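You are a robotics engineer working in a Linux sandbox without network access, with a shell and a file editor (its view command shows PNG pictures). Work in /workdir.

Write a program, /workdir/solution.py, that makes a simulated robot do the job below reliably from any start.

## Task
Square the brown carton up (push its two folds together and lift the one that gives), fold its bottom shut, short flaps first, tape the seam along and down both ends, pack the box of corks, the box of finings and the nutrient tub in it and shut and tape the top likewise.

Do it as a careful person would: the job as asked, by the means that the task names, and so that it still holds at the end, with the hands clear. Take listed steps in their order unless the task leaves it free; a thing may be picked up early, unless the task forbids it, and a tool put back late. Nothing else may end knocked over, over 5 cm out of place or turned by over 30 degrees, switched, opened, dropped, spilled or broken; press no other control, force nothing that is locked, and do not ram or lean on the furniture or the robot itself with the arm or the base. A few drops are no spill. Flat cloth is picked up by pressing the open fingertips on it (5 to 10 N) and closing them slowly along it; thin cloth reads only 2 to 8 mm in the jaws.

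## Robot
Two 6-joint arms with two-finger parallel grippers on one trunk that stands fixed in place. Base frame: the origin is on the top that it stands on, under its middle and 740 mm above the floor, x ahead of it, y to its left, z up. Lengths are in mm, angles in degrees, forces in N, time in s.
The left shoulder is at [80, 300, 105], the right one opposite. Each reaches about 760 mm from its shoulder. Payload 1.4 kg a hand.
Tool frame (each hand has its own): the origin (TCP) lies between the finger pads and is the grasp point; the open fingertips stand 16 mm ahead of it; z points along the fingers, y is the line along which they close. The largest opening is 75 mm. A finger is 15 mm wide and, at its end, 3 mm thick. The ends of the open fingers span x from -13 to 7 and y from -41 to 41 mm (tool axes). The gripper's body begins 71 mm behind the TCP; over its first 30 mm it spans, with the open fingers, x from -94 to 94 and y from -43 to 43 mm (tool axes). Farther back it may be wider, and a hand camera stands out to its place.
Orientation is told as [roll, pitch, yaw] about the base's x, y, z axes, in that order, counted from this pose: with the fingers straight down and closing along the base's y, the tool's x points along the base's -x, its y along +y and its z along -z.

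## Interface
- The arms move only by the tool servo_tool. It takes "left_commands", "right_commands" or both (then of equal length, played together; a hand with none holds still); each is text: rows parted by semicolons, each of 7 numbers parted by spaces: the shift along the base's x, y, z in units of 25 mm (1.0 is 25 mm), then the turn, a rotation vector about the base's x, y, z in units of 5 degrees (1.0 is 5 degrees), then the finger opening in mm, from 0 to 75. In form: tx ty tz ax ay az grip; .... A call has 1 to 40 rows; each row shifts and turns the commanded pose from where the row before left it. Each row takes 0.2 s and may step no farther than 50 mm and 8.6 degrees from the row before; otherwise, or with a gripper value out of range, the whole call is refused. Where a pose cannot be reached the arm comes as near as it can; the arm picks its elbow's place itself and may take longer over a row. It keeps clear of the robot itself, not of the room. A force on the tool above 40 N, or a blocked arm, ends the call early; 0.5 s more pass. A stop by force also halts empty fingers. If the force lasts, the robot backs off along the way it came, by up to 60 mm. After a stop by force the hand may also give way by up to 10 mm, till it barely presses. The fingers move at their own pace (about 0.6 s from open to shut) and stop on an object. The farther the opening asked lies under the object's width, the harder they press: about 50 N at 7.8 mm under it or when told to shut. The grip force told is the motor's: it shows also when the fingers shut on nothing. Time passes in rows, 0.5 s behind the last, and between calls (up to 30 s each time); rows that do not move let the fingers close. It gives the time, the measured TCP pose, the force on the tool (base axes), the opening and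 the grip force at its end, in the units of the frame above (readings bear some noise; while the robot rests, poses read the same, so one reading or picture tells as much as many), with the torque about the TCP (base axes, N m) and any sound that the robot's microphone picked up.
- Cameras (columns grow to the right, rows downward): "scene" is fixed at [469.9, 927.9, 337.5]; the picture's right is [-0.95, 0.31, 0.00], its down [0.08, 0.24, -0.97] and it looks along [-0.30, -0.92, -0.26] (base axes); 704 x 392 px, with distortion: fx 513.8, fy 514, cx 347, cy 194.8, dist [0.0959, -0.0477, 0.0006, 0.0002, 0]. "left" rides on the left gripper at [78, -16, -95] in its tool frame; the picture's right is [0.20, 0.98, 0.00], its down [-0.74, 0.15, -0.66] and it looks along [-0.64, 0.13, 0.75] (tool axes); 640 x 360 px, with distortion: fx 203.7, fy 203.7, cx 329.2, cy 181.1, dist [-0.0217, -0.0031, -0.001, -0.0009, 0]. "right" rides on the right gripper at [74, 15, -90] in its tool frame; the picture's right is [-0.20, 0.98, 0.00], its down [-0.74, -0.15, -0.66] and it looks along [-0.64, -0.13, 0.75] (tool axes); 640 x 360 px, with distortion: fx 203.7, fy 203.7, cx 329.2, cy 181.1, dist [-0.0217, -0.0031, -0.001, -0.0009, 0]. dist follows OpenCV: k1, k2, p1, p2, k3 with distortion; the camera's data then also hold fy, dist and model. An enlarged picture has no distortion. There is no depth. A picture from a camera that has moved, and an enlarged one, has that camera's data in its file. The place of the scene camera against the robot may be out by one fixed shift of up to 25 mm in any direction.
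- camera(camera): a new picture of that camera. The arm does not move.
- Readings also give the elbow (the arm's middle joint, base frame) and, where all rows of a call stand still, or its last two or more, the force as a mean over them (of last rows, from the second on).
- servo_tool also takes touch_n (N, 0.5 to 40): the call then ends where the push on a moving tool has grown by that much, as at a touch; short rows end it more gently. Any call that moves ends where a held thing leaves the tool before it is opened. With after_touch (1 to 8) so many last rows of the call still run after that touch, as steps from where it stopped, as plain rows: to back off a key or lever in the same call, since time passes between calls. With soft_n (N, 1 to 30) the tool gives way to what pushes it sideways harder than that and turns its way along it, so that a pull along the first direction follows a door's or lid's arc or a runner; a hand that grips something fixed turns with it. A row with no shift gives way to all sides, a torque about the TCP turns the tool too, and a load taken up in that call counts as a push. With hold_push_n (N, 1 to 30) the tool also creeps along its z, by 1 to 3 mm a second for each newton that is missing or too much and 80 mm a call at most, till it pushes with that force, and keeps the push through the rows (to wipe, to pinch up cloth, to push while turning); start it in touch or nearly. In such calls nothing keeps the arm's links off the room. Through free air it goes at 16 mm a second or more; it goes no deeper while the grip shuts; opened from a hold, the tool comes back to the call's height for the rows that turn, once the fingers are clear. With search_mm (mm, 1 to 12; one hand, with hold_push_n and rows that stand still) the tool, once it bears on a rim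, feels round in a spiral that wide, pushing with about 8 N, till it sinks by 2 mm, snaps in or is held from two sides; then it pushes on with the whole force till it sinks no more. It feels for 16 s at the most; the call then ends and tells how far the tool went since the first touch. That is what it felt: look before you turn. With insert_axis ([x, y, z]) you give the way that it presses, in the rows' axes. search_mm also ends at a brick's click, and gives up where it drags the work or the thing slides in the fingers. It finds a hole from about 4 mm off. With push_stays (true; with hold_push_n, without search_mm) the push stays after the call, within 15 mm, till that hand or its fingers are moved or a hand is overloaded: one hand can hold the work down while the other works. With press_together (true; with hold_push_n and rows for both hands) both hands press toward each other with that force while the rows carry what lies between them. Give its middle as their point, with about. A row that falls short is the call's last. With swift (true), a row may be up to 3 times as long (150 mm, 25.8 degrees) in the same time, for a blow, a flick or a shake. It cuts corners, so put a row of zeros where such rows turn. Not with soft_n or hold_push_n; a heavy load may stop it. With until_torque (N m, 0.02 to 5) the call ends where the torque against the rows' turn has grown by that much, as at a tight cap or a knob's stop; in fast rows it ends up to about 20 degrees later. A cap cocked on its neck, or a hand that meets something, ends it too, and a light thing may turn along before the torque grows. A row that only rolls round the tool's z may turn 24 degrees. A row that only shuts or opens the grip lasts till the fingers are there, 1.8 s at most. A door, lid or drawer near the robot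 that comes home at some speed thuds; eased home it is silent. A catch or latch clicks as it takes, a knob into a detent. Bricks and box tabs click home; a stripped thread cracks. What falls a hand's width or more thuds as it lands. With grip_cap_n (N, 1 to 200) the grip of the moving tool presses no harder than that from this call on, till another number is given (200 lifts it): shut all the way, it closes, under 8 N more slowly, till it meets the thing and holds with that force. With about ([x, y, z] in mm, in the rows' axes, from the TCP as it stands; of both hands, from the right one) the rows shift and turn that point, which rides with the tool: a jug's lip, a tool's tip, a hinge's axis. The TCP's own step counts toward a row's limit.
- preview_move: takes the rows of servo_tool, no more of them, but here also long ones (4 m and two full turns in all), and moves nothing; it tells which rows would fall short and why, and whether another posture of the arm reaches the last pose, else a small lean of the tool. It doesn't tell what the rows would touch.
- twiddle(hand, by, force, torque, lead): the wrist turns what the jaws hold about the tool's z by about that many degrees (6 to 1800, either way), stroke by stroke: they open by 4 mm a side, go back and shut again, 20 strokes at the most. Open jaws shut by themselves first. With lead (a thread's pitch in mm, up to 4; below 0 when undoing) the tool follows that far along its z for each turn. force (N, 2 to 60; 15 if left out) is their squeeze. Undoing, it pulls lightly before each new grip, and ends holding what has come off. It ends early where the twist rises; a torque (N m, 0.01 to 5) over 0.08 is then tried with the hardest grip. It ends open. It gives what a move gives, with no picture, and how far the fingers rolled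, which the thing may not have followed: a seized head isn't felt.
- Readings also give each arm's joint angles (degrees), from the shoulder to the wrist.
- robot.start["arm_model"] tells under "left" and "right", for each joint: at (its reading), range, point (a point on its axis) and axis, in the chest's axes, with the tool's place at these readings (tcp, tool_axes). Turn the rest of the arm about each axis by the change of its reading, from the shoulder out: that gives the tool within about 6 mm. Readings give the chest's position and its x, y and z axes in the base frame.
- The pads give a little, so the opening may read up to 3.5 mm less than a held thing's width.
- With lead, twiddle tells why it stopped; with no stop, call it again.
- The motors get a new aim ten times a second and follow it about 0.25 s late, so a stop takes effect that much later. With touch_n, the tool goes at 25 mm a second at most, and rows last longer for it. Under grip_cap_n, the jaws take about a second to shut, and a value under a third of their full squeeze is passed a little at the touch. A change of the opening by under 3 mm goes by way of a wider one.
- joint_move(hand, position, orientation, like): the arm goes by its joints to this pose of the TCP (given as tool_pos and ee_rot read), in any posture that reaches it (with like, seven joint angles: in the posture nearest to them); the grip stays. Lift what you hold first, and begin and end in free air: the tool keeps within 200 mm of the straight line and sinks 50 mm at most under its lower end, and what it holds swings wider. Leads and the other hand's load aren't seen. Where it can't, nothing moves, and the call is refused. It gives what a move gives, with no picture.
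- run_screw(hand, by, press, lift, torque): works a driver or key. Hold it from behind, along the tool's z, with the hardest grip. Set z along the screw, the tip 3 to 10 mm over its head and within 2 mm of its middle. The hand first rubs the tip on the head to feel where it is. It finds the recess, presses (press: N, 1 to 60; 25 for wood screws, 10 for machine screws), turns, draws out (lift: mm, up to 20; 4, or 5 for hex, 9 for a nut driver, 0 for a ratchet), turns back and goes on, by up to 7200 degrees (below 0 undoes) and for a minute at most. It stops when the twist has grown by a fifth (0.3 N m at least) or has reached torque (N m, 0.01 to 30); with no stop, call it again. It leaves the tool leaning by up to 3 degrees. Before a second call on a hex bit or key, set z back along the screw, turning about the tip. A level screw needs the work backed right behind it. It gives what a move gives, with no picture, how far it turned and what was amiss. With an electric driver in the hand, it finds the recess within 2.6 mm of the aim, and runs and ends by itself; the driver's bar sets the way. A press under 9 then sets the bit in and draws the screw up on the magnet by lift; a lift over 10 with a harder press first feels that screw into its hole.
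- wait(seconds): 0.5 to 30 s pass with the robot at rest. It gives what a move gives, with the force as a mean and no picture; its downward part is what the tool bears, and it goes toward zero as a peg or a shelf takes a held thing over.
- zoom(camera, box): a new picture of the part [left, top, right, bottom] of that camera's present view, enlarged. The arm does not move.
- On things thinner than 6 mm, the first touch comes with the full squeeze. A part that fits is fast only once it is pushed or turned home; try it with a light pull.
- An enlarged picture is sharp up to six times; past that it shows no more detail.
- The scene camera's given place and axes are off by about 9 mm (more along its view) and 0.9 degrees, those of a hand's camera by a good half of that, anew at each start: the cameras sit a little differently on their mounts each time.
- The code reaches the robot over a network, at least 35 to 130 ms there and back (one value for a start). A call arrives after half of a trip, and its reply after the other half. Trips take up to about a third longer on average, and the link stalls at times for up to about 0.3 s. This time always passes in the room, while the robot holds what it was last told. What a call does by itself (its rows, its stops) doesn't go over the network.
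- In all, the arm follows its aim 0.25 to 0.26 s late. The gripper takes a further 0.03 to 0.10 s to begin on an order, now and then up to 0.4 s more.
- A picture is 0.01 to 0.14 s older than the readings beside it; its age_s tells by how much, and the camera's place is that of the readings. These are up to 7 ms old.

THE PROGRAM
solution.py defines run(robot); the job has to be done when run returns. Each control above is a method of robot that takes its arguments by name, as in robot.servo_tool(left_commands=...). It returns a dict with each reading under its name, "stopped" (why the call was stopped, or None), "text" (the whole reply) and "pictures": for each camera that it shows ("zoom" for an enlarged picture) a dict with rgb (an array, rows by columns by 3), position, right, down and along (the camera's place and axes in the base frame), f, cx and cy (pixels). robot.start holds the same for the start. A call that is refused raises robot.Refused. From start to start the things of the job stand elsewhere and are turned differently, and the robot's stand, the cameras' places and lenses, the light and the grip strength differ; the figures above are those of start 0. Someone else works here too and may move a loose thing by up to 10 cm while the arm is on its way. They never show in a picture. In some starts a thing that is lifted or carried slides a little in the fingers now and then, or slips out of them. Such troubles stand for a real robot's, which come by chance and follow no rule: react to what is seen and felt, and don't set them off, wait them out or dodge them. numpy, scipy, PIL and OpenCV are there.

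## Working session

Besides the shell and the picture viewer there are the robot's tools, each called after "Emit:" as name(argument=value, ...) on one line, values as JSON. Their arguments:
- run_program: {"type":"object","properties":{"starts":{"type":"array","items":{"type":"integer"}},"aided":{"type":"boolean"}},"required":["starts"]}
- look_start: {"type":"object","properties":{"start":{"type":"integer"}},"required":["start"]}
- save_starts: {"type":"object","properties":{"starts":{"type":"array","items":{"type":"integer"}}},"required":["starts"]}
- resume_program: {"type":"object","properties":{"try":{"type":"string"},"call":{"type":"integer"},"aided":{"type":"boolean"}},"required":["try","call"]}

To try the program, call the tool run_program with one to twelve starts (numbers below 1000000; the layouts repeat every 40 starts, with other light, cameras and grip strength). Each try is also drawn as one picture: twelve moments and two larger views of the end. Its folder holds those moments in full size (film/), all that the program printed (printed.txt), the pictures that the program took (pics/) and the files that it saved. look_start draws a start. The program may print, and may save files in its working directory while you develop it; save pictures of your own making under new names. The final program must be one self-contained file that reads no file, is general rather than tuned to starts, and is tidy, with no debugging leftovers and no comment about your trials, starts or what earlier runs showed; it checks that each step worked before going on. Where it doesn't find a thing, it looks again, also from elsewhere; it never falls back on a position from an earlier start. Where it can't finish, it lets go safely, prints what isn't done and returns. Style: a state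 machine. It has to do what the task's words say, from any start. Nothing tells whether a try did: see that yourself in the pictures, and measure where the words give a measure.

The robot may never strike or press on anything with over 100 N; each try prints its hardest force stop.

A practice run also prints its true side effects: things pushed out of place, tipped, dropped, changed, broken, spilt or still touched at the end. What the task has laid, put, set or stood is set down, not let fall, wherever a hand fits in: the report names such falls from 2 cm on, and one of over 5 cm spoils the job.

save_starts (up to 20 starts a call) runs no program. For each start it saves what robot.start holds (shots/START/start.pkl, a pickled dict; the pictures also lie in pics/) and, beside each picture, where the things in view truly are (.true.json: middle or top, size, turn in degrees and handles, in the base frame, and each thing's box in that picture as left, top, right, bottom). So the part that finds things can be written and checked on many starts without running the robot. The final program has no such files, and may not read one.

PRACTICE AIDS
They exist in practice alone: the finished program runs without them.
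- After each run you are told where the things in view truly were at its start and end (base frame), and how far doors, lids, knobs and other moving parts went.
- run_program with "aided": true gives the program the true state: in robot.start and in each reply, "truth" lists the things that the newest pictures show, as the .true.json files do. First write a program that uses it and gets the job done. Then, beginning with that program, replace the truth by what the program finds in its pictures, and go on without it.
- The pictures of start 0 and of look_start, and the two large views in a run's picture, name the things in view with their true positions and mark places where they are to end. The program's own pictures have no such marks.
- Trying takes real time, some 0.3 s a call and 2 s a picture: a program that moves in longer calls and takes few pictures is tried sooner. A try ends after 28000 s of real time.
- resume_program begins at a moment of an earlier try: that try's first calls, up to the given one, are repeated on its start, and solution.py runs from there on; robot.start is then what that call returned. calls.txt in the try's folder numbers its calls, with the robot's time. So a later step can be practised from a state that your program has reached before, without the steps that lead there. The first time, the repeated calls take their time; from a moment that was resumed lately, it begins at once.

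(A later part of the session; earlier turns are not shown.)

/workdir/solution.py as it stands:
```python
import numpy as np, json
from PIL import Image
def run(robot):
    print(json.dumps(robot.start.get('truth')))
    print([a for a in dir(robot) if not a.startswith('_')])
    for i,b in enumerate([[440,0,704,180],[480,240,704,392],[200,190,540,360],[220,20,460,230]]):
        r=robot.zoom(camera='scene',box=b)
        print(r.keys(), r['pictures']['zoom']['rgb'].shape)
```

Emit:
run_program(starts=[2], aided=true)

```text
start 2: the program ran to its end; ended at 0 s after 4 calls; force stops 0; side effects: none; picture: runs/004_start2/film.png
truly, at the start (base frame, mm): box of corks middle [189.0, -103.0, 37.0], turned -40.0 degrees; brown carton inside top [400.0, 173.0, 91.0], turned 89.0 degrees; box of finings middle [342.0, -148.0, 40.0], turned -92.0 degrees; nutrient tub middle [310.0, -45.0, 44.0], turned 88.0 degrees; brown carton back wall middle [356.0, 323.0, 23.0], turned to 178.0 degrees (shut 90.0, open 0.0); brown carton back bottom flap middle [445.0, 322.0, 23.0], turned to 0.0 degrees (shut 90.0, open 0.0); brown carton right bottom flap middle [442.0, 357.0, 16.0], turned to -0.0 degrees (shut 90.0, open 0.0); brown carton right wall middle [357.0, 358.0, 16.0], turned to 2.0 degrees (shut 90.0, open 0.0); packing board middle [336.0, 248.0, 6.0], turned 89.0 degrees; brown carton back top flap middle [267.0, 324.0, 23.0], turned to 0.0 degrees (shut 90.0, open 0.0); brown carton front bottom flap middle [444.0, 172.0, 14.0], turned to 0.0 degrees (shut 90.0, open 0.0); brown carton right top flap middle [272.0, 359.0, 16.0], turned to -0.0 degrees (shut 90.0, open 0.0); brown carton left bottom flap middle [440.0, 137.0, 20.0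], turned to 0.0 degrees (shut 90.0, open 0.0); brown carton left wall middle [355.0, 138.0, 20.0], turned to 2.0 degrees (shut 90.0, open 0.0); brown carton left top flap middle [270.0, 139.0, 20.0], turned to 0.0 degrees (shut 90.0, open 0.0); red tape gun middle [335.0, 561.0, 41.0], turned -176.0 degrees
truly, at the end (base frame, mm): box of corks middle [189.0, -103.0, 37.0], turned -40.0 degrees; brown carton inside top [400.0, 173.0, 91.0], turned 89.0 degrees; box of finings middle [342.0, -148.0, 40.0], turned -92.0 degrees; nutrient tub middle [310.0, -45.0, 44.0], turned 88.0 degrees; brown carton back wall middle [356.0, 323.0, 23.0], turned to 178.0 degrees (shut 90.0, open 0.0); brown carton back bottom flap middle [445.0, 322.0, 23.0], turned to 0.0 degrees (shut 90.0, open 0.0); brown carton right bottom flap middle [442.0, 357.0, 16.0], turned to -0.0 degrees (shut 90.0, open 0.0); brown carton right wall middle [357.0, 358.0, 16.0], turned to 2.0 degrees (shut 90.0, open 0.0); packing board middle [336.0, 248.0, 6.0], turned 89.0 degrees; brown carton back top flap middle [267.0, 324.0, 23.0], turned to 0.0 degrees (shut 90.0, open 0.0); brown carton front bottom flap middle [444.0, 172.0, 14.0], turned to 0.0 degrees (shut 90.0, open 0.0); brown carton right top flap middle [272.0, 359.0, 16.0], turned to -0.0 degrees (shut 90.0, open 0.0); brown carton left bottom flap middle [440.0, 137.0, 20.0], turned to 0.0 degrees (shut 90.0, open 0.0); brown carton left wall middle [355.0, 138.0, 20.0], turned to 2.0 degrees (shut 90.0, open 0.0); brown carton left top flap middle [270.0, 139.0, 20.0], turned to 0.0 degrees (shut 90.0, open 0.0); red tape gun middle [335.0, 561.0, 41.0], turned -176.0 degrees
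truly, parts that move: brown carton back wall turns from 90 (shut) to 0 (open) degrees: 178 at the start, 178 to 178 on the way, 178 at the end; brown carton back bottom flap turns from 90 (shut) to 0 (open) degrees: 0 at the start, 0 to 0 on the way, 0 at the end; brown carton right bottom flap turns from 90 (shut) to 0 (open) degrees: -0 at the start, -0 to -0 on the way, -0 at the end; brown carton right wall turns from 90 (shut) to 0 (open) degrees: 2 at the start, 2 to 2 on the way, 2 at the end; brown carton back top flap turns from 90 (shut) to 0 (open) degrees: 0 at the start, 0 to 0 on the way, 0 at the end; brown carton front bottom flap turns from 90 (shut) to 0 (open) degrees: 0 at the start, 0 to 0 on the way, 0 at the end; brown carton right top flap turns from 90 (shut) to 0 (open) degrees: -0 at the start, -0 to -0 on the way, -0 at the end; brown carton left bottom flap turns from 90 (shut) to 0 (open) degrees: 0 at the start, 0 to 0 on the way, 0 at the end
brown carton right bottom flap", "centre": [442.0, 357.0, 16.0], "handles": [[471.0, 333.0, 16.0]], "moves": "turns", "axis": [-0.01, -1.0, -0.03], "pivot": [403.0, 358.0, 16.0], "now": -0.0, "shut_open": [90.0, 0.0]}, {"name": "brown carton right wall", "centre": [357.0, 358.0, 16.0], "moves": "turns", "axis": [1.0, -0.01, 0.0], "pivot": [356.0, 283.0, 16.0], "now": 2.0, "shut_open": [90.0, 0.0]}, {"name": "packing board", "centre": [336.0, 248.0, 6.0], "size": [860.0, 330.0, 12.0], "yaw": 89.0, "tilt": 0, "foot_top_z": [0.0, 12.0]}, {"name": "brown carton back top flap", "centre": [267.0, 324.0, 23.0], "handles": [[238.0, 324.0, 23.0]], "moves": "turns", "axis": [-0.01, -1.0, 0.0], "pivot": [306.0, 324.0, 23.0], "now": 0.0, "shut_open": [90.0, 0.0]}, {"name": "brown carton front bottom flap", "centre":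 [444.0, 172.0, 14.0], "handles": [[473.0, 137.0, 14.0]], "moves": "turns", "axis": [-0.01, -1.0, 0.0], "pivot": [406.0, 173.0, 14.0], "now": 0.0, "shut_open": [90.0, 0.0]}, {"name": "brown carton right top flap", "centre": [272.0, 359.0, 16.0], "handles": [[242.0, 359.0, 16.0]], "moves": "turns", "axis": [0.01, 1.0, 0.03], "pivot": [310.0, 359.0, 16.0], "now": -0.0, "shut_open": [90.0, 0.0]}, {"name": "brown carton left bottom flap", "centre": [440.0, 137.0, 20.0], "handles": [[470.0, 161.0, 21.0]], "moves": "turns", "axis": [0.01, 1.0, 0.03], "pivot": [401.0, 138.0, 20.0], "now": 0.0, "shut_open": [90.0, 0.0]}, {"name": "brown carton left wall", "centre": [355.0, 138.0, 20.0], "moves": "turns", "axis": [1.0, -0.01, 0.0], "pivot": [355.0, 213.0, 21.0], "now": 2.0, "shut_open": [90.0, 0.0]}, {"name": "brown carton left top flap", "centre": [270.0, 139.0, 20.0], "handles": [[240.0, 139.0, 20.0]], "moves": "turns", "axis": [-0.01, -1.0, -0.03], "pivot": [308.0, 139.0, 20.0], "now": 0.0, "shut_open": [90.0, 0.0]}, {"name": "red tape gun", "centre": [335.0, 561.0, 41.0], "size": [307.0, 125.0, 58.0], "yaw": -176.0, "tilt": 0, "foot_top_z": [12.0, 70.0], "handles": [[427.0, 586.0, 41.0]]}]
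['Refused', 'start']
dict_keys(['stopped', 'text', '2.20 times; it has an f, cx and cy of its own', 'truth', 'pictures']) (390, 704, 3)
dict_keys(['stopped', 'text', '2.60 times; it has an f, cx and cy of its own', 'truth', 'pictures']) (390, 704, 3)
dict_keys(['stopped', 'text', '2.09 times; it has an f, cx and cy of its own', 'truth', 'pictures']) (390, 704, 3)
dict_keys(['stopped', 'text', '1.87 times; it has an f, cx and cy of its own', 'truth', 'pictures']) (390, 704, 3)
```

```bash
cd /workdir; ls -R runs/004_start2; cat runs/004_start2/calls.txt; cat > mont.py <<'E'
import sys
from PIL import Image
# usage: mont.py out cols scale files...
out,cols,sc=sys.argv[1],int(sys.argv[2]),float(sys.argv[3]); fs=sys.argv[4:]
ims=[Image.open(f).convert('RGB') for f in fs]
ims=[i.resize((int(i.width*sc),int(i.height*sc)),Image.LANCZOS) for i in ims]
w=max(i.width for i in ims);h=max(i.height for i in ims)
W=Image.new('RGB',(w*cols,h*((len(ims)+cols-1)//cols)))
for k,i in enumerate(ims): W.paste(i,((k%cols)*w,(k//cols)*h))
W.save(out)
E
python3 mont.py pics/a.png 2 1 runs/004_start2/pics/*zoom*.png
```

```text
runs/004_start2:
calls.txt
film
film.png
pics
printed.txt
solution.py

runs/004_start2/film:
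00_0s.png
01_0s.png
02_0s.png
03_0s.png
04_0s.png
05_0s.png
06_0s.png
07_0s.png
08_0s.png
09_0s.png
10_0s.png
11_0s.png

runs/004_start2/pics:
000_left.json
000_left.png
000_right.json
000_right.png
000_scene.json
000_scene.png
001_zoom.json
001_zoom.png
002_zoom.json
002_zoom.png
003_zoom.json
003_zoom.png
004_zoom.json
004_zoom.png
1 0.1 s zoom
2 0.1 s zoom
3 0.2 s zoom
4 0.2 s zoom
```

View /workdir/pics/a.png

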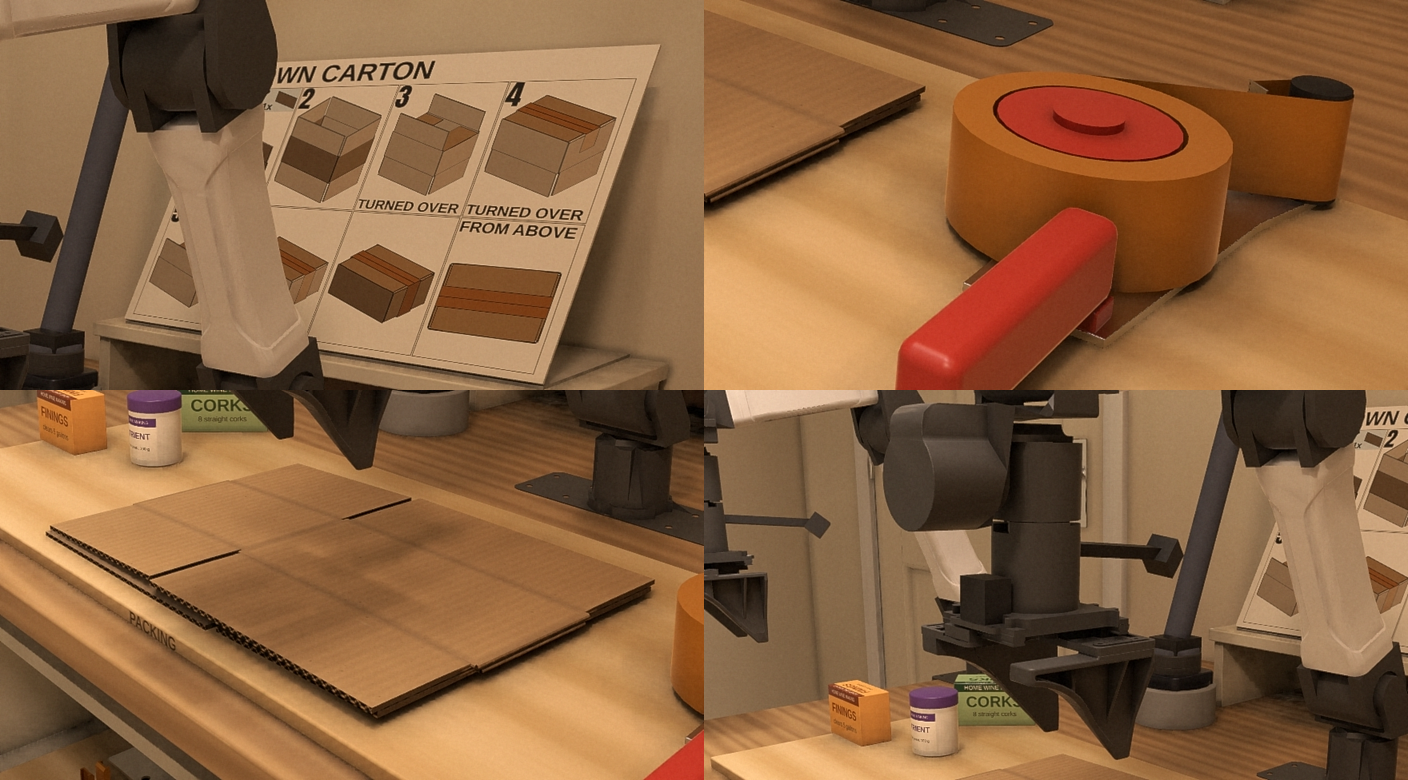

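```bash
cd /workdir; cat > kin.py <<'E'
import numpy as np, pickle
from scipy.spatial.transform import Rotation as Rot
np.set_printoptions(precision=2,suppress=True,linewidth=160)
def zero_model(m):
    at=np.array(m['at']); P=np.array(m['point'],float); A=np.array(m['axis'],float); t=np.array(m['tcp'],float); R=np.array(m['tool_axes']).T
    tgt=np.array([0,0,0,90,0,90,0.])
    for i in range(7):
        if i==2: continue
        r=Rot.from_rotvec(A[i]/np.linalg.norm(A[i])*np.radians(tgt[i]-at[i])).as_matrix()
        for j in range(i+1,7):
            P[j]=P[i]+r@(P[j]-P[i]); A[j]=r@A[j]
        t=P[i]+r@(t-P[i]); R=r@R
    return P,A,t,R
if __name__=='__main__':
  for s in (0,5):
    d=pickle.load(open(f'shots/{s}/start.pkl','rb'))
    print(d['chest position'])
    for h in ('left','right'):
        P,A,t,R=zero_model(d['arm_model'][h]); print(np.c_[P,A],t,R.ravel())
  for s in range(40):
    d=pickle.load(open(f'shots/{s}/start.pkl','rb'))
    p=d['pictures']['scene']; o=[]
    for h in ('left','right'):
        m=d['arm_model'][h]; R=np.array(m['tool_axes']).T; c=d['pictures'][h]
        o+=[(R.T@(c['position']-d[h+'_tool_pos'])).round(0),R.T@c['along'],c['f'],c['rgb'].shape[:2]]
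    print(s,p['position'].round(0),p['f'],p['rgb'].shape[:2],*o[:3],*o[4:7],m['point'][0])
E
python3 kin.py
```

```text
[-0.1, -0.0, 105.1]
[[ 60.   300.   -40.9    0.     0.    -1.  ]
 [ 80.   299.98  -0.     0.     1.     0.  ]
 [ 80.   299.98  -0.     0.     0.     0.  ]
 [ 79.95 300.   264.04   0.     1.     0.  ]
 [324.96 299.94 324.08   0.     1.     0.  ]
 [398.99 299.98 363.57  -0.    -0.     1.  ]
 [434.27 299.99 324.1   -1.     0.    -0.  ]] [565.33 299.92 280.09] [ 0.  0.  1.  0.  1. -0. -1.  0.  0.]
[[  60.   -300.    -40.9     0.      0.      1.  ]
 [  80.   -299.97    0.     -0.      1.      0.  ]
 [  80.   -299.97    0.      0.      0.      0.  ]
 [  79.94 -299.96  264.02   -0.      1.     -0.  ]
 [ 324.99 -299.96  324.06   -0.      1.     -0.  ]
 [ 399.03 -300.    363.55   -0.     -0.     -1.  ]
 [ 434.3  -300.    324.07    1.      0.      0.  ]] [ 565.32 -299.93  279.99] [-0. -0.  1. -0.  1.  0. -1. -0.  0.]
[0.0, -0.1, 105.0]
[[ 60.   300.   -40.9    0.     0.    -1.  ]
 [ 80.   299.99   0.     0.     1.     0.  ]
 [ 80.   299.99   0.     0.     0.     0.  ]
 [ 79.93 299.96 264.06   0.     1.    -0.  ]
 [324.93 299.93 324.09   0.     1.    -0.  ]
 [398.95 299.99 363.6   -0.    -0.     1.  ]
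 [434.24 299.97 324.13  -1.     0.    -0.  ]] [565.31 300.02 280.14] [ 0.  0.  1. -0.  1. -0. -1.  0.  0.]
[[  60.   -300.    -40.9     0.      0.      1.  ]
 [  80.   -299.96   -0.      0.      1.      0.  ]
 [  80.   -299.96   -0.      0.      0.      0.  ]
 [  80.   -299.93  264.03    0.      1.      0.  ]
 [ 324.96 -300.01  324.02    0.      1.      0.  ]
 [ 398.95 -300.01  363.51    0.     -0.     -1.  ]
 [ 434.27 -299.99  324.09    1.      0.      0.  ]] [ 565.26 -300.    280.09] [-0.  0.  1. -0.  1.  0. -1. -0.  0.]
0 [470. 928. 338.] 513.8 (392, 704) [ 77. -17. -95.] [-0.64  0.13  0.75] 203.7 [ 73.  16. -90.] [-0.64 -0.13  0.75] 203.7 [60.0, -300.0, -40.9]
1 [206. 913. 376.] 516.5 (392, 704) [ 78. -17. -95.] [-0.64  0.13  0.75] 203.7 [ 77.  16. -95.] [-0.64 -0.13  0.75] 203.7 [60.0, -300.0, -40.9]
2 [816. 789. 322.] 516.5 (392, 704) [ 77. -15. -95.] [-0.64  0.13  0.75] 203.7 [ 78.  17. -95.] [-0.64 -0.13  0.75] 203.7 [60.0, -300.0, -40.9]
3 [331. 144. 998.] 372.0 (392, 704) [ 79. -16. -95.] [-0.64  0.13  0.75] 203.7 [ 79.  16. -94.] [-0.64 -0.13  0.75] 203.7 [60.0, -300.0, -40.9]
4 [1132.  933.  502.] 516.5 (392, 704) [ 77. -15. -95.] [-0.64  0.13  0.75] 203.7 [ 78.  16. -95.] [-0.64 -0.13  0.75] 203.7 [60.0, -300.0, -40.9]
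5 [1619. 1586.  912.] 516.5 (392, 704) [ 79. -16. -95.] [-0.64  0.13  0.75] 203.7 [ 78.  15. -95.] [-0.64 -0.13  0.75] 203.7 [60.0, -300.0, -40.9]
6 [ 626.  -11. 1356.] 516.5 (392, 704) [ 79. -16. -95.] [-0.64  0.14  0.75] 203.7 [ 79.  16. -95.] [-0.64 -0.13  0.75] 203.7 [60.0, -300.0, -40.9]
7 [1193. 1178.  827.] 516.5 (392, 704) [ 77. -15. -95.] [-0.64  0.13  0.75] 203.7 [ 78.  17. -95.] [-0.64 -0.13  0.75] 203.7 [60.0, -300.0, -40.9]
8 [ 464. -198. 1038.] 430.3 (392, 704) [ 78. -17. -94.] [-0.64  0.13  0.75] 203.7 [ 78.  16. -95.] [-0.64 -0.13  0.75] 203.7 [60.0, -300.0, -40.9]
9 [1222. 1359.  670.] 516.5 (392, 704) [ 78. -15. -95.] [-0.64  0.13  0.75] 203.7 [ 78.  16. -94.] [-0.64 -0.13  0.75] 203.7 [60.0, -300.0, -40.9]
10 [ 1406. -1063.   681.] 516.5 (392, 704) [ 78. -17. -95.] [-0.64  0.13  0.75] 203.7 [ 77.  16. -95.] [-0.64 -0.13  0.75] 203.7 [60.0, -300.0, -40.9]
11 [1170. 1217.  682.] 516.5 (392, 704) [ 79. -16. -95.] [-0.64  0.14  0.75] 203.7 [ 78.  16. -95.] [-0.64 -0.13  0.75] 203.7 [60.0, -300.0, -40.9]
12 [1106. -826.  609.] 516.5 (392, 704) [ 77. -17. -95.] [-0.64  0.13  0.75] 203.7 [ 77.  16. -95.] [-0.64 -0.13  0.75] 203.7 [60.0, -300.0, -40.9]
13 [1048.  962.  469.] 516.5 (392, 704) [ 77. -16. -95.] [-0.64  0.13  0.75] 203.7 [ 77.  17. -95.] [-0.64 -0.13  0.75] 203.7 [60.0, -300.0, -40.9]
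14 [ 410. 1186.  414.] 516.5 (392, 704) [ 78. -15. -95.] [-0.64  0.13  0.75] 203.7 [ 78.  16. -95.] [-0.64 -0.13  0.75] 203.7 [60.0, -300.0, -40.9]
15 [846. 723. 463.] 516.5 (392, 704) [ 79. -17. -95.] [-0.64  0.13  0.75] 203.7 [ 78.  16. -95.] [-0.64 -0.13  0.75] 203.7 [60.0, -300.0, -40.9]
16 [314. 879. 332.] 490.0 (392, 704) [ 78. -18. -95.] [-0.64  0.13  0.75] 203.7 [ 77.  16. -95.] [-0.64 -0.13  0.75] 203.7 [60.0, -300.0, -40.9]
17 [1093.  968.  470.] 516.5 (392, 704) [ 76. -16. -96.] [-0.64  0.13  0.75] 203.7 [ 78.  17. -95.] [-0.64 -0.13  0.75] 203.7 [60.0, -300.0, -40.9]
18 [860. 752. 335.] 516.5 (392, 704) [ 78. -17. -96.] [-0.64  0.13  0.75] 203.7 [ 78.  16. -95.] [-0.64 -0.13  0.75] 203.7 [60.0, -300.0, -40.9]
19 [ 1130. -1159.   859.] 516.5 (392, 704) [ 77. -17. -95.] [-0.64  0.13  0.75] 203.7 [ 77.  16. -95.] [-0.64 -0.13  0.75] 203.7 [60.0, -300.0, -40.9]
20 [ 1252. -1177.   772.] 516.5 (392, 704) [ 77. -18. -95.] [-0.64  0.13  0.76] 203.7 [ 77.  16. -95.] [-0.64 -0.13  0.76] 203.7 [60.0, -300.0, -40.9]
21 [ 887. -533.  498.] 516.5 (392, 704) [ 77. -15. -95.] [-0.64  0.13  0.75] 203.7 [ 78.  17. -95.] [-0.64 -0.13  0.75] 203.7 [60.0, -300.0, -40.9]
22 [338. 954. 389.] 496.7 (392, 704) [ 78. -15. -95.] [-0.64  0.13  0.75] 203.7 [ 78.  16. -95.] [-0.64 -0.13  0.75] 203.7 [60.0, -300.0, -40.9]
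23 [ 545. -170. 1011.] 377.9 (392, 704) [ 77. -17. -95.] [-0.64  0.13  0.75] 203.7 [ 77.  16. -95.] [-0.64 -0.13  0.75] 203.7 [60.0, -300.0, -40.9]
24 [ 370.  -18. 1119.] 352.1 (392, 704) [ 77. -17. -95.] [-0.64  0.13  0.75] 203.7 [ 76.  16. -93.] [-0.64 -0.14  0.75] 203.7 [60.0, -300.0, -40.9]
25 [1212. 1301.  702.] 516.5 (392, 704) [ 77. -15. -95.] [-0.64  0.13  0.75] 203.7 [ 78.  16. -95.] [-0.64 -0.13  0.75] 203.7 [60.0, -300.0, -40.9]
26 [ 400.  -70. 1101.] 409.3 (392, 704) [ 77. -15. -95.] [-0.64  0.13  0.75] 203.7 [ 78.  17. -95.] [-0.64 -0.13  0.75] 203.7 [60.0, -300.0, -40.9]
27 [ 354.   66. 1020.] 318.0 (392, 704) [ 77. -17. -95.] [-0.64  0.13  0.75] 203.7 [ 77.  16. -95.] [-0.64 -0.13  0.75] 203.7 [60.0, -300.0, -40.9]
28 [1187.  899.  375.] 516.5 (392, 704) [ 77. -15. -95.] [-0.64  0.13  0.76] 203.7 [ 78.  17. -95.] [-0.64 -0.13  0.75] 203.7 [60.0, -300.0, -40.9]
29 [ 376. -180. 1044.] 413.8 (392, 704) [ 79. -16. -95.] [-0.64  0.13  0.75] 203.7 [ 78.  16. -95.] [-0.64 -0.13  0.75] 203.7 [60.0, -300.0, -40.9]
30 [ 937. -902.  652.] 516.5 (392, 704) [ 79. -17. -95.] [-0.64  0.13  0.75] 203.7 [ 77.  16. -95.] [-0.64 -0.13  0.75] 203.7 [60.0, -300.0, -40.9]
31 [333. 918. 427.] 516.5 (392, 704) [ 78. -15. -95.] [-0.64  0.13  0.75] 203.7 [ 78.  16. -95.] [-0.64 -0.13  0.75] 203.7 [60.0, -300.0, -40.9]
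32 [1003. 1524.  457.] 516.5 (392, 704) [ 78. -15. -95.] [-0.64  0.13  0.75] 203.7 [ 78.  16. -95.] [-0.64 -0.13  0.75] 203.7 [60.0, -300.0, -40.9]
33 [ 446. -102. 1054.] 353.1 (392, 704) [ 78. -17. -95.] [-0.64  0.13  0.75] 203.7 [ 77.  16. -95.] [-0.64 -0.13  0.75] 203.7 [60.0, -300.0, -40.9]
34 [ 1239. -1182.   824.] 516.5 (392, 704) [ 79. -15. -95.] [-0.64  0.13  0.75] 203.7 [ 78.  16. -95.] [-0.64 -0.13  0.75] 203.7 [60.0, -300.0, -40.9]
35 [296. 918. 466.] 496.4 (392, 704) [ 76. -16. -96.] [-0.64  0.13  0.75] 203.7 [ 78.  17. -95.] [-0.64 -0.13  0.75] 203.7 [60.0, -300.0, -40.9]
36 [ 379.   55. 1067.] 315.7 (392, 704) [ 77. -16. -95.] [-0.64  0.13  0.75] 203.7 [ 78.  17. -95.] [-0.64 -0.13  0.75] 203.7 [60.0, -300.0, -40.9]
37 [ 316.  117. 1013.] 442.1 (392, 704) [ 76. -16. -95.] [-0.64  0.13  0.75] 203.7 [ 78.  17. -95.] [-0.64 -0.13  0.75] 203.7 [60.0, -300.0, -40.9]
38 [ 367. -139. 1087.] 339.0 (392, 704) [ 77. -15. -95.] [-0.64  0.13  0.75] 203.7 [ 78.  17. -95.] [-0.64 -0.13  0.75] 203.7 [60.0, -300.0, -40.9]
39 [ 875. -513.  515.] 495.5 (392, 704) [ 78. -15. -95.] [-0.64  0.13  0.75] 203.7 [ 78.  16. -95.] [-0.64 -0.13  0.75] 203.7 [60.0, -300.0, -40.9]
```

```bash
cd /workdir; mkdir -p src; cat > src/base0.py <<'E'
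import numpy as np, json, time, pickle
from scipy.spatial.transform import Rotation as Rot
np.set_printoptions(precision=1,suppress=True,linewidth=200)
DOWN=np.diag([-1.,1,-1])
def rv(v): return Rot.from_rotvec(np.radians(v)).as_matrix()
def lg(R): return np.degrees(Rot.from_matrix(R).as_rotvec())
def Rx(a): return rv([a,0,0])
def Ry(a): return rv([0,a,0])
def Rz(a): return rv([0,0,a])
def pose(r,h): return np.array(r[h+'_tool_pos'],float), Rot.from_euler('xyz',r[h+'_ee_rot'],degrees=True).as_matrix()@DOWN
def show(r,h,tag=''):
    print(tag,h[0],'t',r['time'],r[h+'_tool_pos'],r[h+'_ee_rot'],'F',r[h+'_wrist_force'],'w',r[h+'_gripper_width'],'q',r[h+'_joint angles'],r['stopped'])
def rows(p0,R0,p1,R1,g,step=30,rstep=7):
    d=np.array(p1)-p0; w=lg(R1@R0.T)
    n=int(max(1,np.ceil(np.linalg.norm(d)/step),np.ceil(np.linalg.norm(w)/rstep)))
    return ';'.join([' '.join('%.4f'%x for x in [*(d/n/25),*(w/n/5),g])]*n)
E
cat src/base0.py - > solution.py <<'E'
def run(robot):
    r=robot.start; show(r,'left')
    t=time.time()
    r=robot.servo_tool(left_commands='0 0 1 0 0 0 75'); show(r,'left'); print(r['text'],r.keys(),r['pictures'].keys(),time.time()-t)
    for c in ['0 0 0 0 0 0 75']*2+['0 0 -1 0 0 0 75','-1 0 0 0 0 0 75','1 0 0 0 0 0 75']+['0 0.08 0 0 0 0 75']*6:
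        t=time.time();r=robot.servo_tool(left_commands=c); show(r,'left',c+' %.1f'%(time.time()-t))
    p,R=pose(r,'left')
    r=robot.preview_move(left_commands='0 0 4 0 0 0 75;0 0 4 0 0 0 75'); print(r['text'])
    r=robot.servo_tool(left_commands=rows(p,R,[300,560,130],Rz(20)@DOWN,75)); show(r,'left')
    t=time.time();r=robot.camera(camera='left'); print(r['text'],r.keys(),time.time()-t)
    r=robot.zoom(camera='left',box=[200,0,460,146])
    r=robot.joint_move(hand='left',position=[200,570,100],orientation=[20,0,90]); show(r,'left');print(r['text'][:200])
    r=robot.camera(camera='left')
    r=robot.zoom(camera='left',box=[200,30,460,176])
    print(r['text'])
    print([t['name'] for t in r['truth']])
E
```

```text
(no output)
```

Emit:
run_program(starts=[2], aided=true)

```text
start 2: the program ran to its end; ended at 13 s after 19 calls; force stops 0; side effects: none; picture: runs/005_start2/film.png
truly, at the start (base frame, mm): box of corks middle [189.0, -103.0, 37.0], turned -40.0 degrees; brown carton inside top [400.0, 173.0, 91.0], turned 89.0 degrees; box of finings middle [342.0, -148.0, 40.0], turned -92.0 degrees; nutrient tub middle [310.0, -45.0, 44.0], turned 88.0 degrees; brown carton back wall middle [356.0, 323.0, 23.0], turned to 178.0 degrees (shut 90.0, open 0.0); brown carton back bottom flap middle [445.0, 322.0, 23.0], turned to 0.0 degrees (shut 90.0, open 0.0); brown carton right bottom flap middle [442.0, 357.0, 16.0], turned to -0.0 degrees (shut 90.0, open 0.0); brown carton right wall middle [357.0, 358.0, 16.0], turned to 2.0 degrees (shut 90.0, open 0.0); packing board middle [336.0, 248.0, 6.0], turned 89.0 degrees; brown carton back top flap middle [267.0, 324.0, 23.0], turned to 0.0 degrees (shut 90.0, open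 0.0); brown carton front bottom flap middle [444.0, 172.0, 14.0], turned to 0.0 degrees (shut 90.0, open 0.0); brown carton right top flap middle [272.0, 359.0, 16.0], turned to -0.0 degrees (shut 90.0, open 0.0); brown carton left bottom flap middle [440.0, 137.0, 20.0], turned to 0.0 degrees (shut 90.0, open 0.0); brown carton left wall middle [355.0, 138.0, 20.0], turned to 2.0 degrees (shut 90.0, open 0.0); brown carton left top flap middle [270.0, 139.0, 20.0], turned to 0.0 degrees (shut 90.0, open 0.0); red tape gun middle [335.0, 561.0, 41.0], turned -176.0 degrees
truly, at the end (base frame, mm): box of corks middle [189.0, -103.0, 37.0], turned -40.0 degrees; brown carton inside top [400.0, 173.0, 91.0], turned 89.0 degrees; box of finings middle [342.0, -148.0, 40.0], turned -92.0 degrees; nutrient tub middle [310.0, -45.0, 44.0], turned 88.0 degrees; red tape gun middle [335.0, 561.0, 41.0], turned -176.0 degrees; brown carton right top flap middle [272.0, 359.0, 16.0], turned to -0.0 degrees (shut 90.0, open 0.0); brown carton back top flap middle [267.0, 324.0, 23.0], turned to 0.0 degrees (shut 90.0, open 0.0); brown carton right wall middle [357.0, 358.0, 16.0], turned to 2.0 degrees (shut 90.0, open 0.0); brown carton back wall middle [356.0, 323.0, 23.0], turned to 178.0 degrees (shut 90.0, open 0.0); brown carton right bottom flap middle [442.0, 357.0, 16.0], turned to -0.0 degrees (shut 90.0, open 0.0); brown carton back bottom flap middle [445.0, 322.0, 23.0], turned to 0.0 degrees (shut 90.0, open 0.0); packing board middle [336.0, 248.0, 6.0], turned 89.0 degrees; pink straining cloth middle [399.0, 929.0, 13.0], its own corners [[316.0, 1048.0, 1.0], [301.0, 829.0, 2.0], [470.0, 803.0, 2.0], [475.0, 1037.0, 1.0]], 37% lying open; brown carton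 left top flap middle [270.0, 139.0, 20.0], turned to 0.0 degrees (shut 90.0, open 0.0); brown carton left bottom flap middle [440.0, 137.0, 20.0], turned to 0.0 degrees (shut 90.0, open 0.0); brown carton left wall middle [355.0, 138.0, 20.0], turned to 2.0 degrees (shut 90.0, open 0.0)
truly, parts that move: brown carton back wall turns from 90 (shut) to 0 (open) degrees: 178 at the start, 178 to 178 on the way, 178 at the end; brown carton back bottom flap turns from 90 (shut) to 0 (open) degrees: 0 at the start, 0 to 0 on the way, 0 at the end; brown carton right bottom flap turns from 90 (shut) to 0 (open) degrees: -0 at the start, -0 to -0 on the way, -0 at the end; brown carton right wall turns from 90 (shut) to 0 (open) degrees: 2 at the start, 2 to 2 on the way, 2 at the end; brown carton back top flap turns from 90 (shut) to 0 (open) degrees: 0 at the start, 0 to 0 on the way, 0 at the end; brown carton front bottom flap turns from 90 (shut) to 0 (open) degrees: 0 at the start, 0 to 0 on the way, 0 at the end; brown carton right top flap turns from 90 (shut) to 0 (open) degrees: -0 at the start, -0 to -0 on the way, -0 at the end; brown carton left bottom flap turns from 90 (shut) to 0 (open) degrees: 0 at the start, 0 to 0 on the way, 0 at the end
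 75.0 q [0.6, 25.6, 0.0, 66.9, 87.0, 89.4, 0.7] None
0 0 -1 0 0 0 75 0.7 l t 3.2 [394.8, 293.4, 132.3] [-0.5, 1.4, 0.0] F [2.0, 0.6, 1.0] w 75.0 q [0.7, 25.6, 0.0, 71.8, 84.1, 89.4, 0.8] None
-1 0 0 0 0 0 75 0.9 l t 4.0 [371.6, 293.8, 125.8] [-0.5, 2.3, 0.0] F [3.1, 0.1, 0.9] w 75.0 q [0.8, 20.7, 0.0, 80.3, 81.3, 89.4, 0.8] None
1 0 0 0 0 0 75 0.8 l t 4.7 [397.6, 293.1, 130.3] [-0.6, -0.4, 0.0] F [-2.8, -0.2, -2.7] w 75.0 q [0.8, 24.4, 0.0, 73.5, 81.6, 89.4, 0.8] None
0 0.08 0 0 0 0 75 0.8 l t 5.5 [396.5, 294.5, 130.1] [-0.5, 0.0, 0.1] F [-3.8, 0.9, -1.5] w 75.0 q [0.6, 24.5, 0.0, 73.5, 82.0, 89.5, 0.7] None
0 0.08 0 0 0 0 75 1.5 l t 6.2 [396.3, 294.9, 130.3] [-0.5, 0.1, 0.2] F [-4.7, -0.3, -2.2] w 75.0 q [0.5, 24.6, 0.0, 73.4, 82.1, 89.5, 0.7] None
0 0.08 0 0 0 0 75 0.8 l t 7.0 [396.6, 296.2, 130.2] [-0.5, 0.0, 0.2] F [-3.8, -0.6, -1.5] w 75.0 q [0.3, 24.6, 0.0, 73.4, 82.1, 89.5, 0.5] None
0 0.08 0 0 0 0 75 0.8 l t 7.8 [396.7, 298.1, 130.3] [-0.5, 0.0, 0.2] F [-3.3, -0.5, -1.9] w 75.0 q [0.0, 24.6, 0.0, 73.4, 82.1, 89.5, 0.2] None
0 0.08 0 0 0 0 75 0.8 l t 8.6 [396.6, 300.3, 130.4] [-0.5, 0.0, 0.2] F [-3.8, -0.4, -1.2] w 75.0 q [-0.3, 24.6, 0.0, 73.4, 82.1, 89.5, -0.1] None
0 0.08 0 0 0 0 75 0.7 l t 9.3 [396.6, 302.4, 130.2] [-0.5, 0.0, 0.2] F [-4.8, -0.6, -1.6] w 75.0 q [-0.6, 24.6, 0.0, 73.4, 82.1, 89.5, -0.4] None
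left hand would fall short: row 1, 2 (row 1: joint 4 at its end (1 is at the shoulder); short by 79.0 mm and 0.0 degrees; no clear posture reaches the last pose from here)
 l t 11.9 [301.7, 564.1, 130.5] [0.4, -0.3, 20.7] F [-4.0, -3.0, -2.2] w 75.0 q [-44.6, 28.4, 0.0, 67.6, 83.5, 90.2, -23.8] None
taken dict_keys(['stopped', 'text', 'taken', 'truth', 'pictures']) 1.7197985649108887
 l t 13.2 [201.7, 568.9, 97.6] [19.1, 2.9, 86.3] F [1.8, 3.5, 1.5] w 75.0 q [-57.8, 26.6, 0.0, 80.8, 84.4, 105.3, 29.6] None
time: 13.2
left_tool_pos: [201.7, 568.9, 97.6]
left_ee_rot: [19.1, 2.9, 86.3]
left_wrist_force: [1.8, 3.5, 1.5]
left_wrist_torque: [-0.02, -0.03, -0.03]
left_gripper_width: 75.0
left_grip_force: 0.0
l
2.39 times; it has an f, cx and cy of its own
['box of corks', 'brown carton inside', 'box of finings', 'nutrient tub', 'red tape gun', 'brown carton right top flap', 'brown carton back top flap', 'brown carton right wall', 'brown carton back wall', 'brown carton right bottom flap', 'brown carton back bottom flap', 'packing board', 'pink straining cloth', 'brown carton left top flap', 'brown carton left bottom flap', 'brown carton left wall']
```

```bash
cd /workdir; head -30 runs/005_start2/printed.txt | cut -c1-700; ls runs/005_start2/pics/*.png;  python3 mont.py pics/a.png 2 1 $(ls runs/005_start2/pics/*.png | tail -4)
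```

```text
 l t 0.0 [398.5, 294.2, 128.7] [-0.6, 0.6, 0.2] F [-0.7, 0.3, 0.4] w 75.0 q [0.6, 25.6, 0.0, 72.4, 82.6, 89.4, 0.8] None
 l t 0.9 [400.0, 293.7, 151.7] [-0.6, -0.6, 0.1] F [-2.3, 0.3, -0.6] w 75.0 q [0.6, 25.6, 0.0, 66.9, 86.9, 89.4, 0.7] None
time: 0.9
left_tool_pos: [400.0, 293.7, 151.7]
left_ee_rot: [-0.6, -0.6, 0.1]
left_wrist_force: [-2.3, 0.3, -0.6]
left_wrist_torque: [0.04, -0.05, -0.03]
left_gripper_width: 75.0
left_grip_force: 0.0
left_joint angles: [0.6, 25.6, 0.0, 66.9, 86.9, 89.4, 0.7]
left_elbow: [193.9, 297.8, 343.0]
right_tool_pos: [397.5, -293.8, 122.2]
right_ee_rot: [0.7, 0.7, -0.2]
right_wrist_force: [0.5, 0.0, 0.1]
right_wrist_torque: [-0.01, 0.05, 0.01]
right_gripper_width: 75.0
right_grip_force: 0.1
right_joint angles: [0.6, 25.3, 0.0, 74.2, 81.2, 89.3, 0.9]
right_elbow: [193.0, -299.2, 344.0]
left joints allow a turn about the tool's z of: [0.0, 0.0]
chest position: [0.0, 0.1, 105.0]
chest axes: [[1.0, 0.0, 0.0], [0.0, 1.0, 0.0], [0.0, 0.0, 1.0]] dict_keys(['stopped', 'text', 'time', 'left_tool_pos', 'left_ee_rot', 'left_wrist_force', 'left_wrist_torque', 'left_gripper_width', 'left_grip_force', 'left_joint angles', 'left_elbow', 'right_tool_pos', 'right_ee_rot', 'right_wrist_force', 'right_wrist_torque', 'right_gripper_width', 'right_grip_force', 'right_joint angles', 'right_elbow', "left joints allow a turn about the tool's z of", 'chest position', 'chest axes', 'truth', 'pictures']) dict_keys([]) 0.8620107173919678
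0 0 0 0 0 0 75 0.7 l t 1.6 [399.6, 293.7, 151.8] [-0.6, -0.5, 0.1] F [-0.1, -1.0, -0.7] w 75.0 q [0.6, 25.6, 0.0, 66.9, 87.0, 89.4, 0.7] None
0 0 0 0 0 0 75 0.7 l t 2.4 [399.6, 293.7, 151.8] [-0.6, -0.5, 0.1] F [-0.8, -0.4, -0.4] w 75.0 q [0.6, 25.6, 0.0, 66.9, 87.0, 89.4, 0.7] None
0 0 -1 0 0 0 75 0.7 l t 3.2 [394.8, 293.4, 132.3] [-0.5, 1.4, 0.0] F [2.0, 0.6, 1.0] w 75.0 q [0.7, 25.6, 0.0, 71.8, 84.1, 89.4, 0.8] None
-1 0 0 0 0 0 75 0.9 l t 4.0 [371.6, 293.8, 125.8] [-0.5, 2.3, 0.0] F [3.1, 0.1, 0.9] w 75.0 q [0.8, 20.7, 0.0, 80.3, 81.3, 89.4, 0.8] None
1 0 0 0 0 0 75 0.8 l t 4.7 [397.6, 293.1, 130.3] [-0.6, -0.4, 0.0] F [-2.8, -0.2, -2.7] w 75.0 q [0.8, 24.4, 0.0, 73.5, 81.6, 89.4, 0.8] None
0 0.08 0 0 0 0 75 0.8 l t 5.5 [396.5, 294.5, 130.1] [-0.5, 0.0, 0.1] F [-3.8, 0.9, -1.5] w 75.0 q [0.6, 24.5, 0.0, 73.5, 82.0, 89.5, 0.7] None
0 0.08 0 0 0 0 75 1.5 l t 6.2 [396.3, 294.9, 130.3] [-0.5, 0.1, 0.2] F [-4.7, -0.3, -2.2] w 75.0 q [0.5, 24.6, 0.0, 73.4, 82.1, 89.5, 0.7] None
0 0.08 0 0 0 0 75 0.8 l t 7.0 [396.6, 296.2, 130.2] [-0.5, 0.0, 0.2] F [-3.8, -0.6, -1.5] w 75.0 q [0.3, 24.6, 0.0, 73.4, 82.1, 89.5, 0.5] None
runs/005_start2/pics/000_left.png
runs/005_start2/pics/000_right.png
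runs/005_start2/pics/000_scene.png
runs/005_start2/pics/017_left.png
runs/005_start2/pics/018_zoom.png
runs/005_start2/pics/020_left.png
runs/005_start2/pics/021_zoom.png
```

View /workdir/pics/a.png

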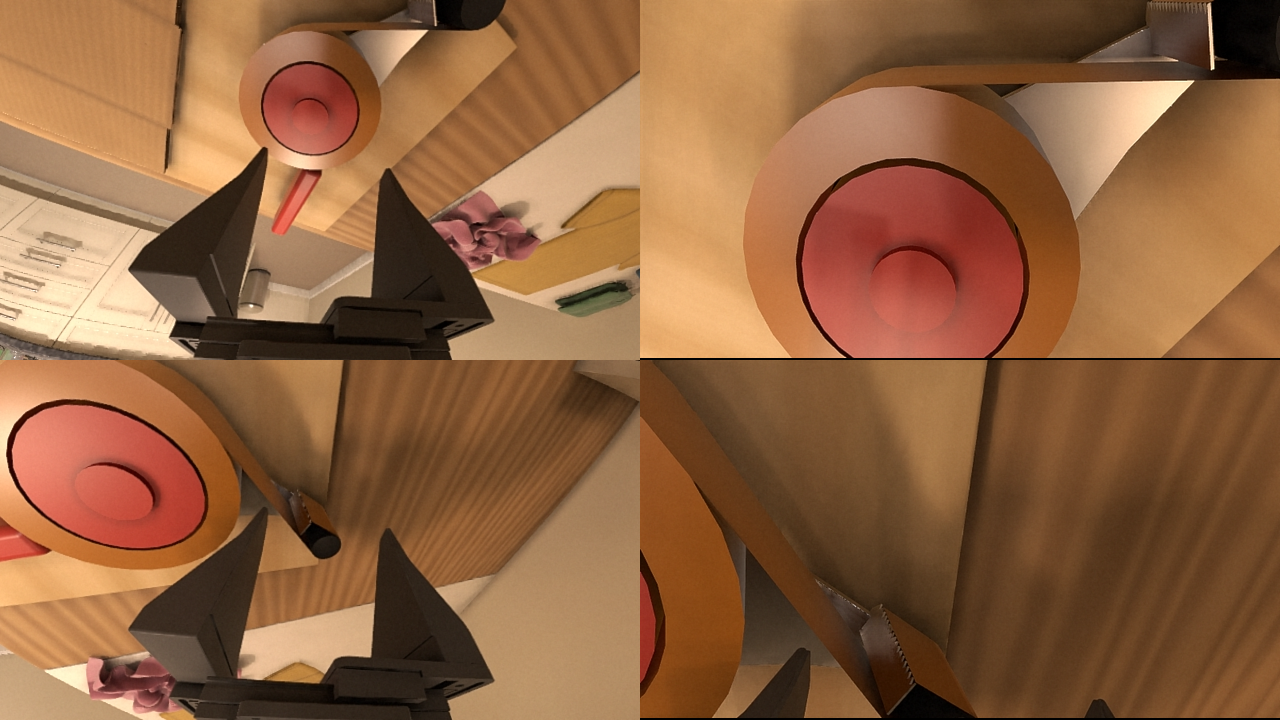

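```bash
cd /workdir; cat src/base0.py - > solution.py <<'E'
def run(robot):
    r=robot.zoom(camera='scene',box=[400,150,620,272])
    r=robot.zoom(camera='scene',box=[440,148,540,204])
    r=robot.zoom(camera='scene',box=[250,170,470,292])
    r=robot.joint_move(hand='left',position=[215,510,110],orientation=[0,15,45]); show(r,'left')
    r=robot.camera(camera='left')
    r=robot.joint_move(hand='left',position=[190,530,110],orientation=[-20,0,110]); show(r,'left')
    r=robot.camera(camera='left')
    r=robot.zoom(camera='scene',box=[270,170,490,292])
E
cat > ortho.py <<'E'
import numpy as np, json, cv2
def load(f):
    c=json.load(open(f.replace('.png','.json'))); c['rgb']=cv2.imread(f)[:,:,::-1]; return c
def proj(c,P):
    P=np.asarray(P,float)-c['position']; x=P@np.array(c['right']);y=P@np.array(c['down']);z=P@np.array(c['along']); x=x/z;y=y/z
    if 'dist' in c:
        k1,k2,p1,p2,k3=c['dist']; r=x*x+y*y; s=1+k1*r+k2*r*r+k3*r**3
        x,y=x*s+2*p1*x*y+p2*(r+2*x*x),y*s+p1*(r+2*y*y)+2*p2*x*y
    return np.stack([c['f']*x+c['cx'],c.get('fy',c['f'])*y+c['cy']],-1)
def ortho(c,o,yaw,ext,res,grid=20):
    u=np.arange(ext[0],ext[1],res);v=np.arange(ext[3],ext[2],-res);U,V=np.meshgrid(u,v);a=np.radians(yaw)
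    P=np.stack([o[0]+U*np.cos(a)-V*np.sin(a),o[1]+U*np.sin(a)+V*np.cos(a),0*U+o[2]],-1)
    m=proj(c,P).astype(np.float32); im=cv2.remap(np.ascontiguousarray(c['rgb']),m[...,0],m[...,1],cv2.INTER_CUBIC)
    if grid:
        g=im.copy()
        for x in range(int(np.ceil(ext[0]/grid))*grid,int(ext[1]),grid):
            i=int((x-ext[0])/res); cv2.line(g,(i,0),(i,9999),(0,255,255)); cv2.putText(im,str(x),(i,10),0,.35,(255,255,255))
        for y in range(int(np.ceil(ext[2]/grid))*grid,int(ext[3]),grid):
            i=int((ext[3]-y)/res); cv2.line(g,(0,i),(9999,i),(0,255,255)); cv2.putText(im,str(y),(0,i),0,.35,(255,255,255))
        im=(im*.75+g*.25).astype(np.uint8)
    return im
def save(f,im): cv2.imwrite(f,im[:,:,::-1] if im.ndim==3 else im)
E
```

```text
(no output)
```

Emit:
run_program(starts=[6], aided=true)

```text
start 6: the program ran to its end; ended at 3 s after 8 calls; force stops 0; side effects: none; picture: runs/006_start6/film.png
truly, at the start (base frame, mm): box of corks middle [189.0, -83.0, 37.0], turned -74.0 degrees; brown carton inside top [280.0, 111.0, 91.0], turned 69.0 degrees; box of finings middle [452.0, 32.0, 40.0], turned 44.0 degrees; nutrient tub middle [403.0, -114.0, 44.0], turned -30.0 degrees; brown carton back bottom flap middle [374.0, 235.0, 23.0], turned to 0.0 degrees (shut 90.0, open 0.0); brown carton back wall middle [291.0, 267.0, 23.0], turned to 178.0 degrees (shut 90.0, open 0.0); packing board middle [330.0, 205.0, 6.0], turned 88.0 degrees; brown carton back top flap middle [208.0, 298.0, 23.0], turned to 0.0 degrees (shut 90.0, open 0.0); brown carton front bottom flap middle [321.0, 95.0, 14.0], turned to 0.0 degrees (shut 90.0, open 0.0); red tape gun middle [336.0, 518.0, 41.0], turned -177.0 degrees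; brown carton left bottom flap middle [305.0, 64.0, 20.0], turned to 0.0 degrees (shut 90.0, open 0.0); brown carton left wall middle [225.0, 94.0, 20.0], turned to 2.0 degrees (shut 90.0, open 0.0); brown carton front top flap middle [155.0, 158.0, 14.0], turned to 0.0 degrees (shut 90.0, open 0.0); brown carton left top flap middle [146.0, 124.0, 20.0], turned to 0.0 degrees (shut 90.0, open 0.0)
truly, at the end (base frame, mm): brown carton middle [238.0, 127.0, 14.0], turned 69.0 degrees; box of corks middle [189.0, -83.0, 37.0], turned -74.0 degrees; brown carton inside top [280.0, 111.0, 91.0], turned 69.0 degrees; box of finings middle [452.0, 32.0, 40.0], turned 44.0 degrees; nutrient tub middle [403.0, -114.0, 44.0], turned -30.0 degrees; red tape gun middle [336.0, 518.0, 41.0], turned -177.0 degrees; brown carton back top flap middle [208.0, 298.0, 23.0], turned to 0.0 degrees (shut 90.0, open 0.0); brown carton back wall middle [291.0, 267.0, 23.0], turned to 178.0 degrees (shut 90.0, open 0.0); brown carton back bottom flap middle [374.0, 235.0, 23.0], turned to 0.0 degrees (shut 90.0, open 0.0); packing board middle [330.0, 205.0, 6.0], turned 88.0 degrees; brown carton left bottom flap middle [305.0, 64.0, 20.0], turned to 0.0 degrees (shut 90.0, open 0.0); brown carton front top flap middle [155.0, 158.0, 14.0], turned to 0.0 degrees (shut 90.0, open 0.0); brown carton front bottom flap middle [321.0, 95.0, 14.0], turned to 0.0 degrees (shut 90.0, open 0.0); brown carton left top flap middle [146.0, 124.0, 20.0], turned to 0.0 degrees (shut 90.0, open 0.0); brown carton left wall middle [225.0, 94.0, 20.0], turned to 2.0 degrees (shut 90.0, open 0.0)
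truly, parts that move: brown carton back bottom flap turns from 90 (shut) to 0 (open) degrees: 0 at the start, 0 to 0 on the way, 0 at the end; brown carton back wall turns from 90 (shut) to 0 (open) degrees: 178 at the start, 178 to 178 on the way, 178 at the end; brown carton back top flap turns from 90 (shut) to 0 (open) degrees: 0 at the start, 0 to 0 on the way, 0 at the end; brown carton front bottom flap turns from 90 (shut) to 0 (open) degrees: 0 at the start, 0 to 0 on the way, 0 at the end; brown carton left bottom flap turns from 90 (shut) to 0 (open) degrees: 0 at the start, 0 to 0 on the way, 0 at the end; brown carton left wall turns from 90 (shut) to 0 (open) degrees: 2 at the start, 2 to 2 on the way, 2 at the end; brown carton front top flap turns from 90 (shut) to 0 (open) degrees: 0 at the start, 0 to 0 on the way, 0 at the end; brown carton left top flap turns from 90 (shut) to 0 (open) degrees: 0 at the start, 0 to 0 on the way, 0 at the end
 l t 1.5 [217.7, 514.8, 104.9] [0.3, 15.1, 46.3] F [1.3, 3.2, 1.0] w 75.0 q [-51.7, 22.2, 0.0, 87.0, 85.8, 91.8, -5.3] None
 l t 2.6 [181.2, 524.4, 109.0] [-17.2, -0.3, 107.1] F [0.2, 1.6, 0.7] w 75.0 q [-76.2, -5.2, 0.0, 115.1, 60.9, 75.4, 32.0] None
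```

```bash
cd /workdir; ls runs/006_start6/pics/*.png; python3 -c "
from ortho import *
c=load('runs/006_start6/pics/001_zoom.png')
save('pics/b.png',ortho(c,[336,518,64],-177,[-180,180,-100,100],.5))
"; python3 mont.py pics/a.png 2 1 pics/b.png $(ls runs/006_start6/pics/*.png | tail -5)
```

```text
runs/006_start6/pics/000_left.png
runs/006_start6/pics/000_right.png
runs/006_start6/pics/000_scene.png
runs/006_start6/pics/001_zoom.png
runs/006_start6/pics/002_zoom.png
runs/006_start6/pics/003_zoom.png
runs/006_start6/pics/005_left.png
runs/006_start6/pics/007_left.png
runs/006_start6/pics/008_zoom.png
```

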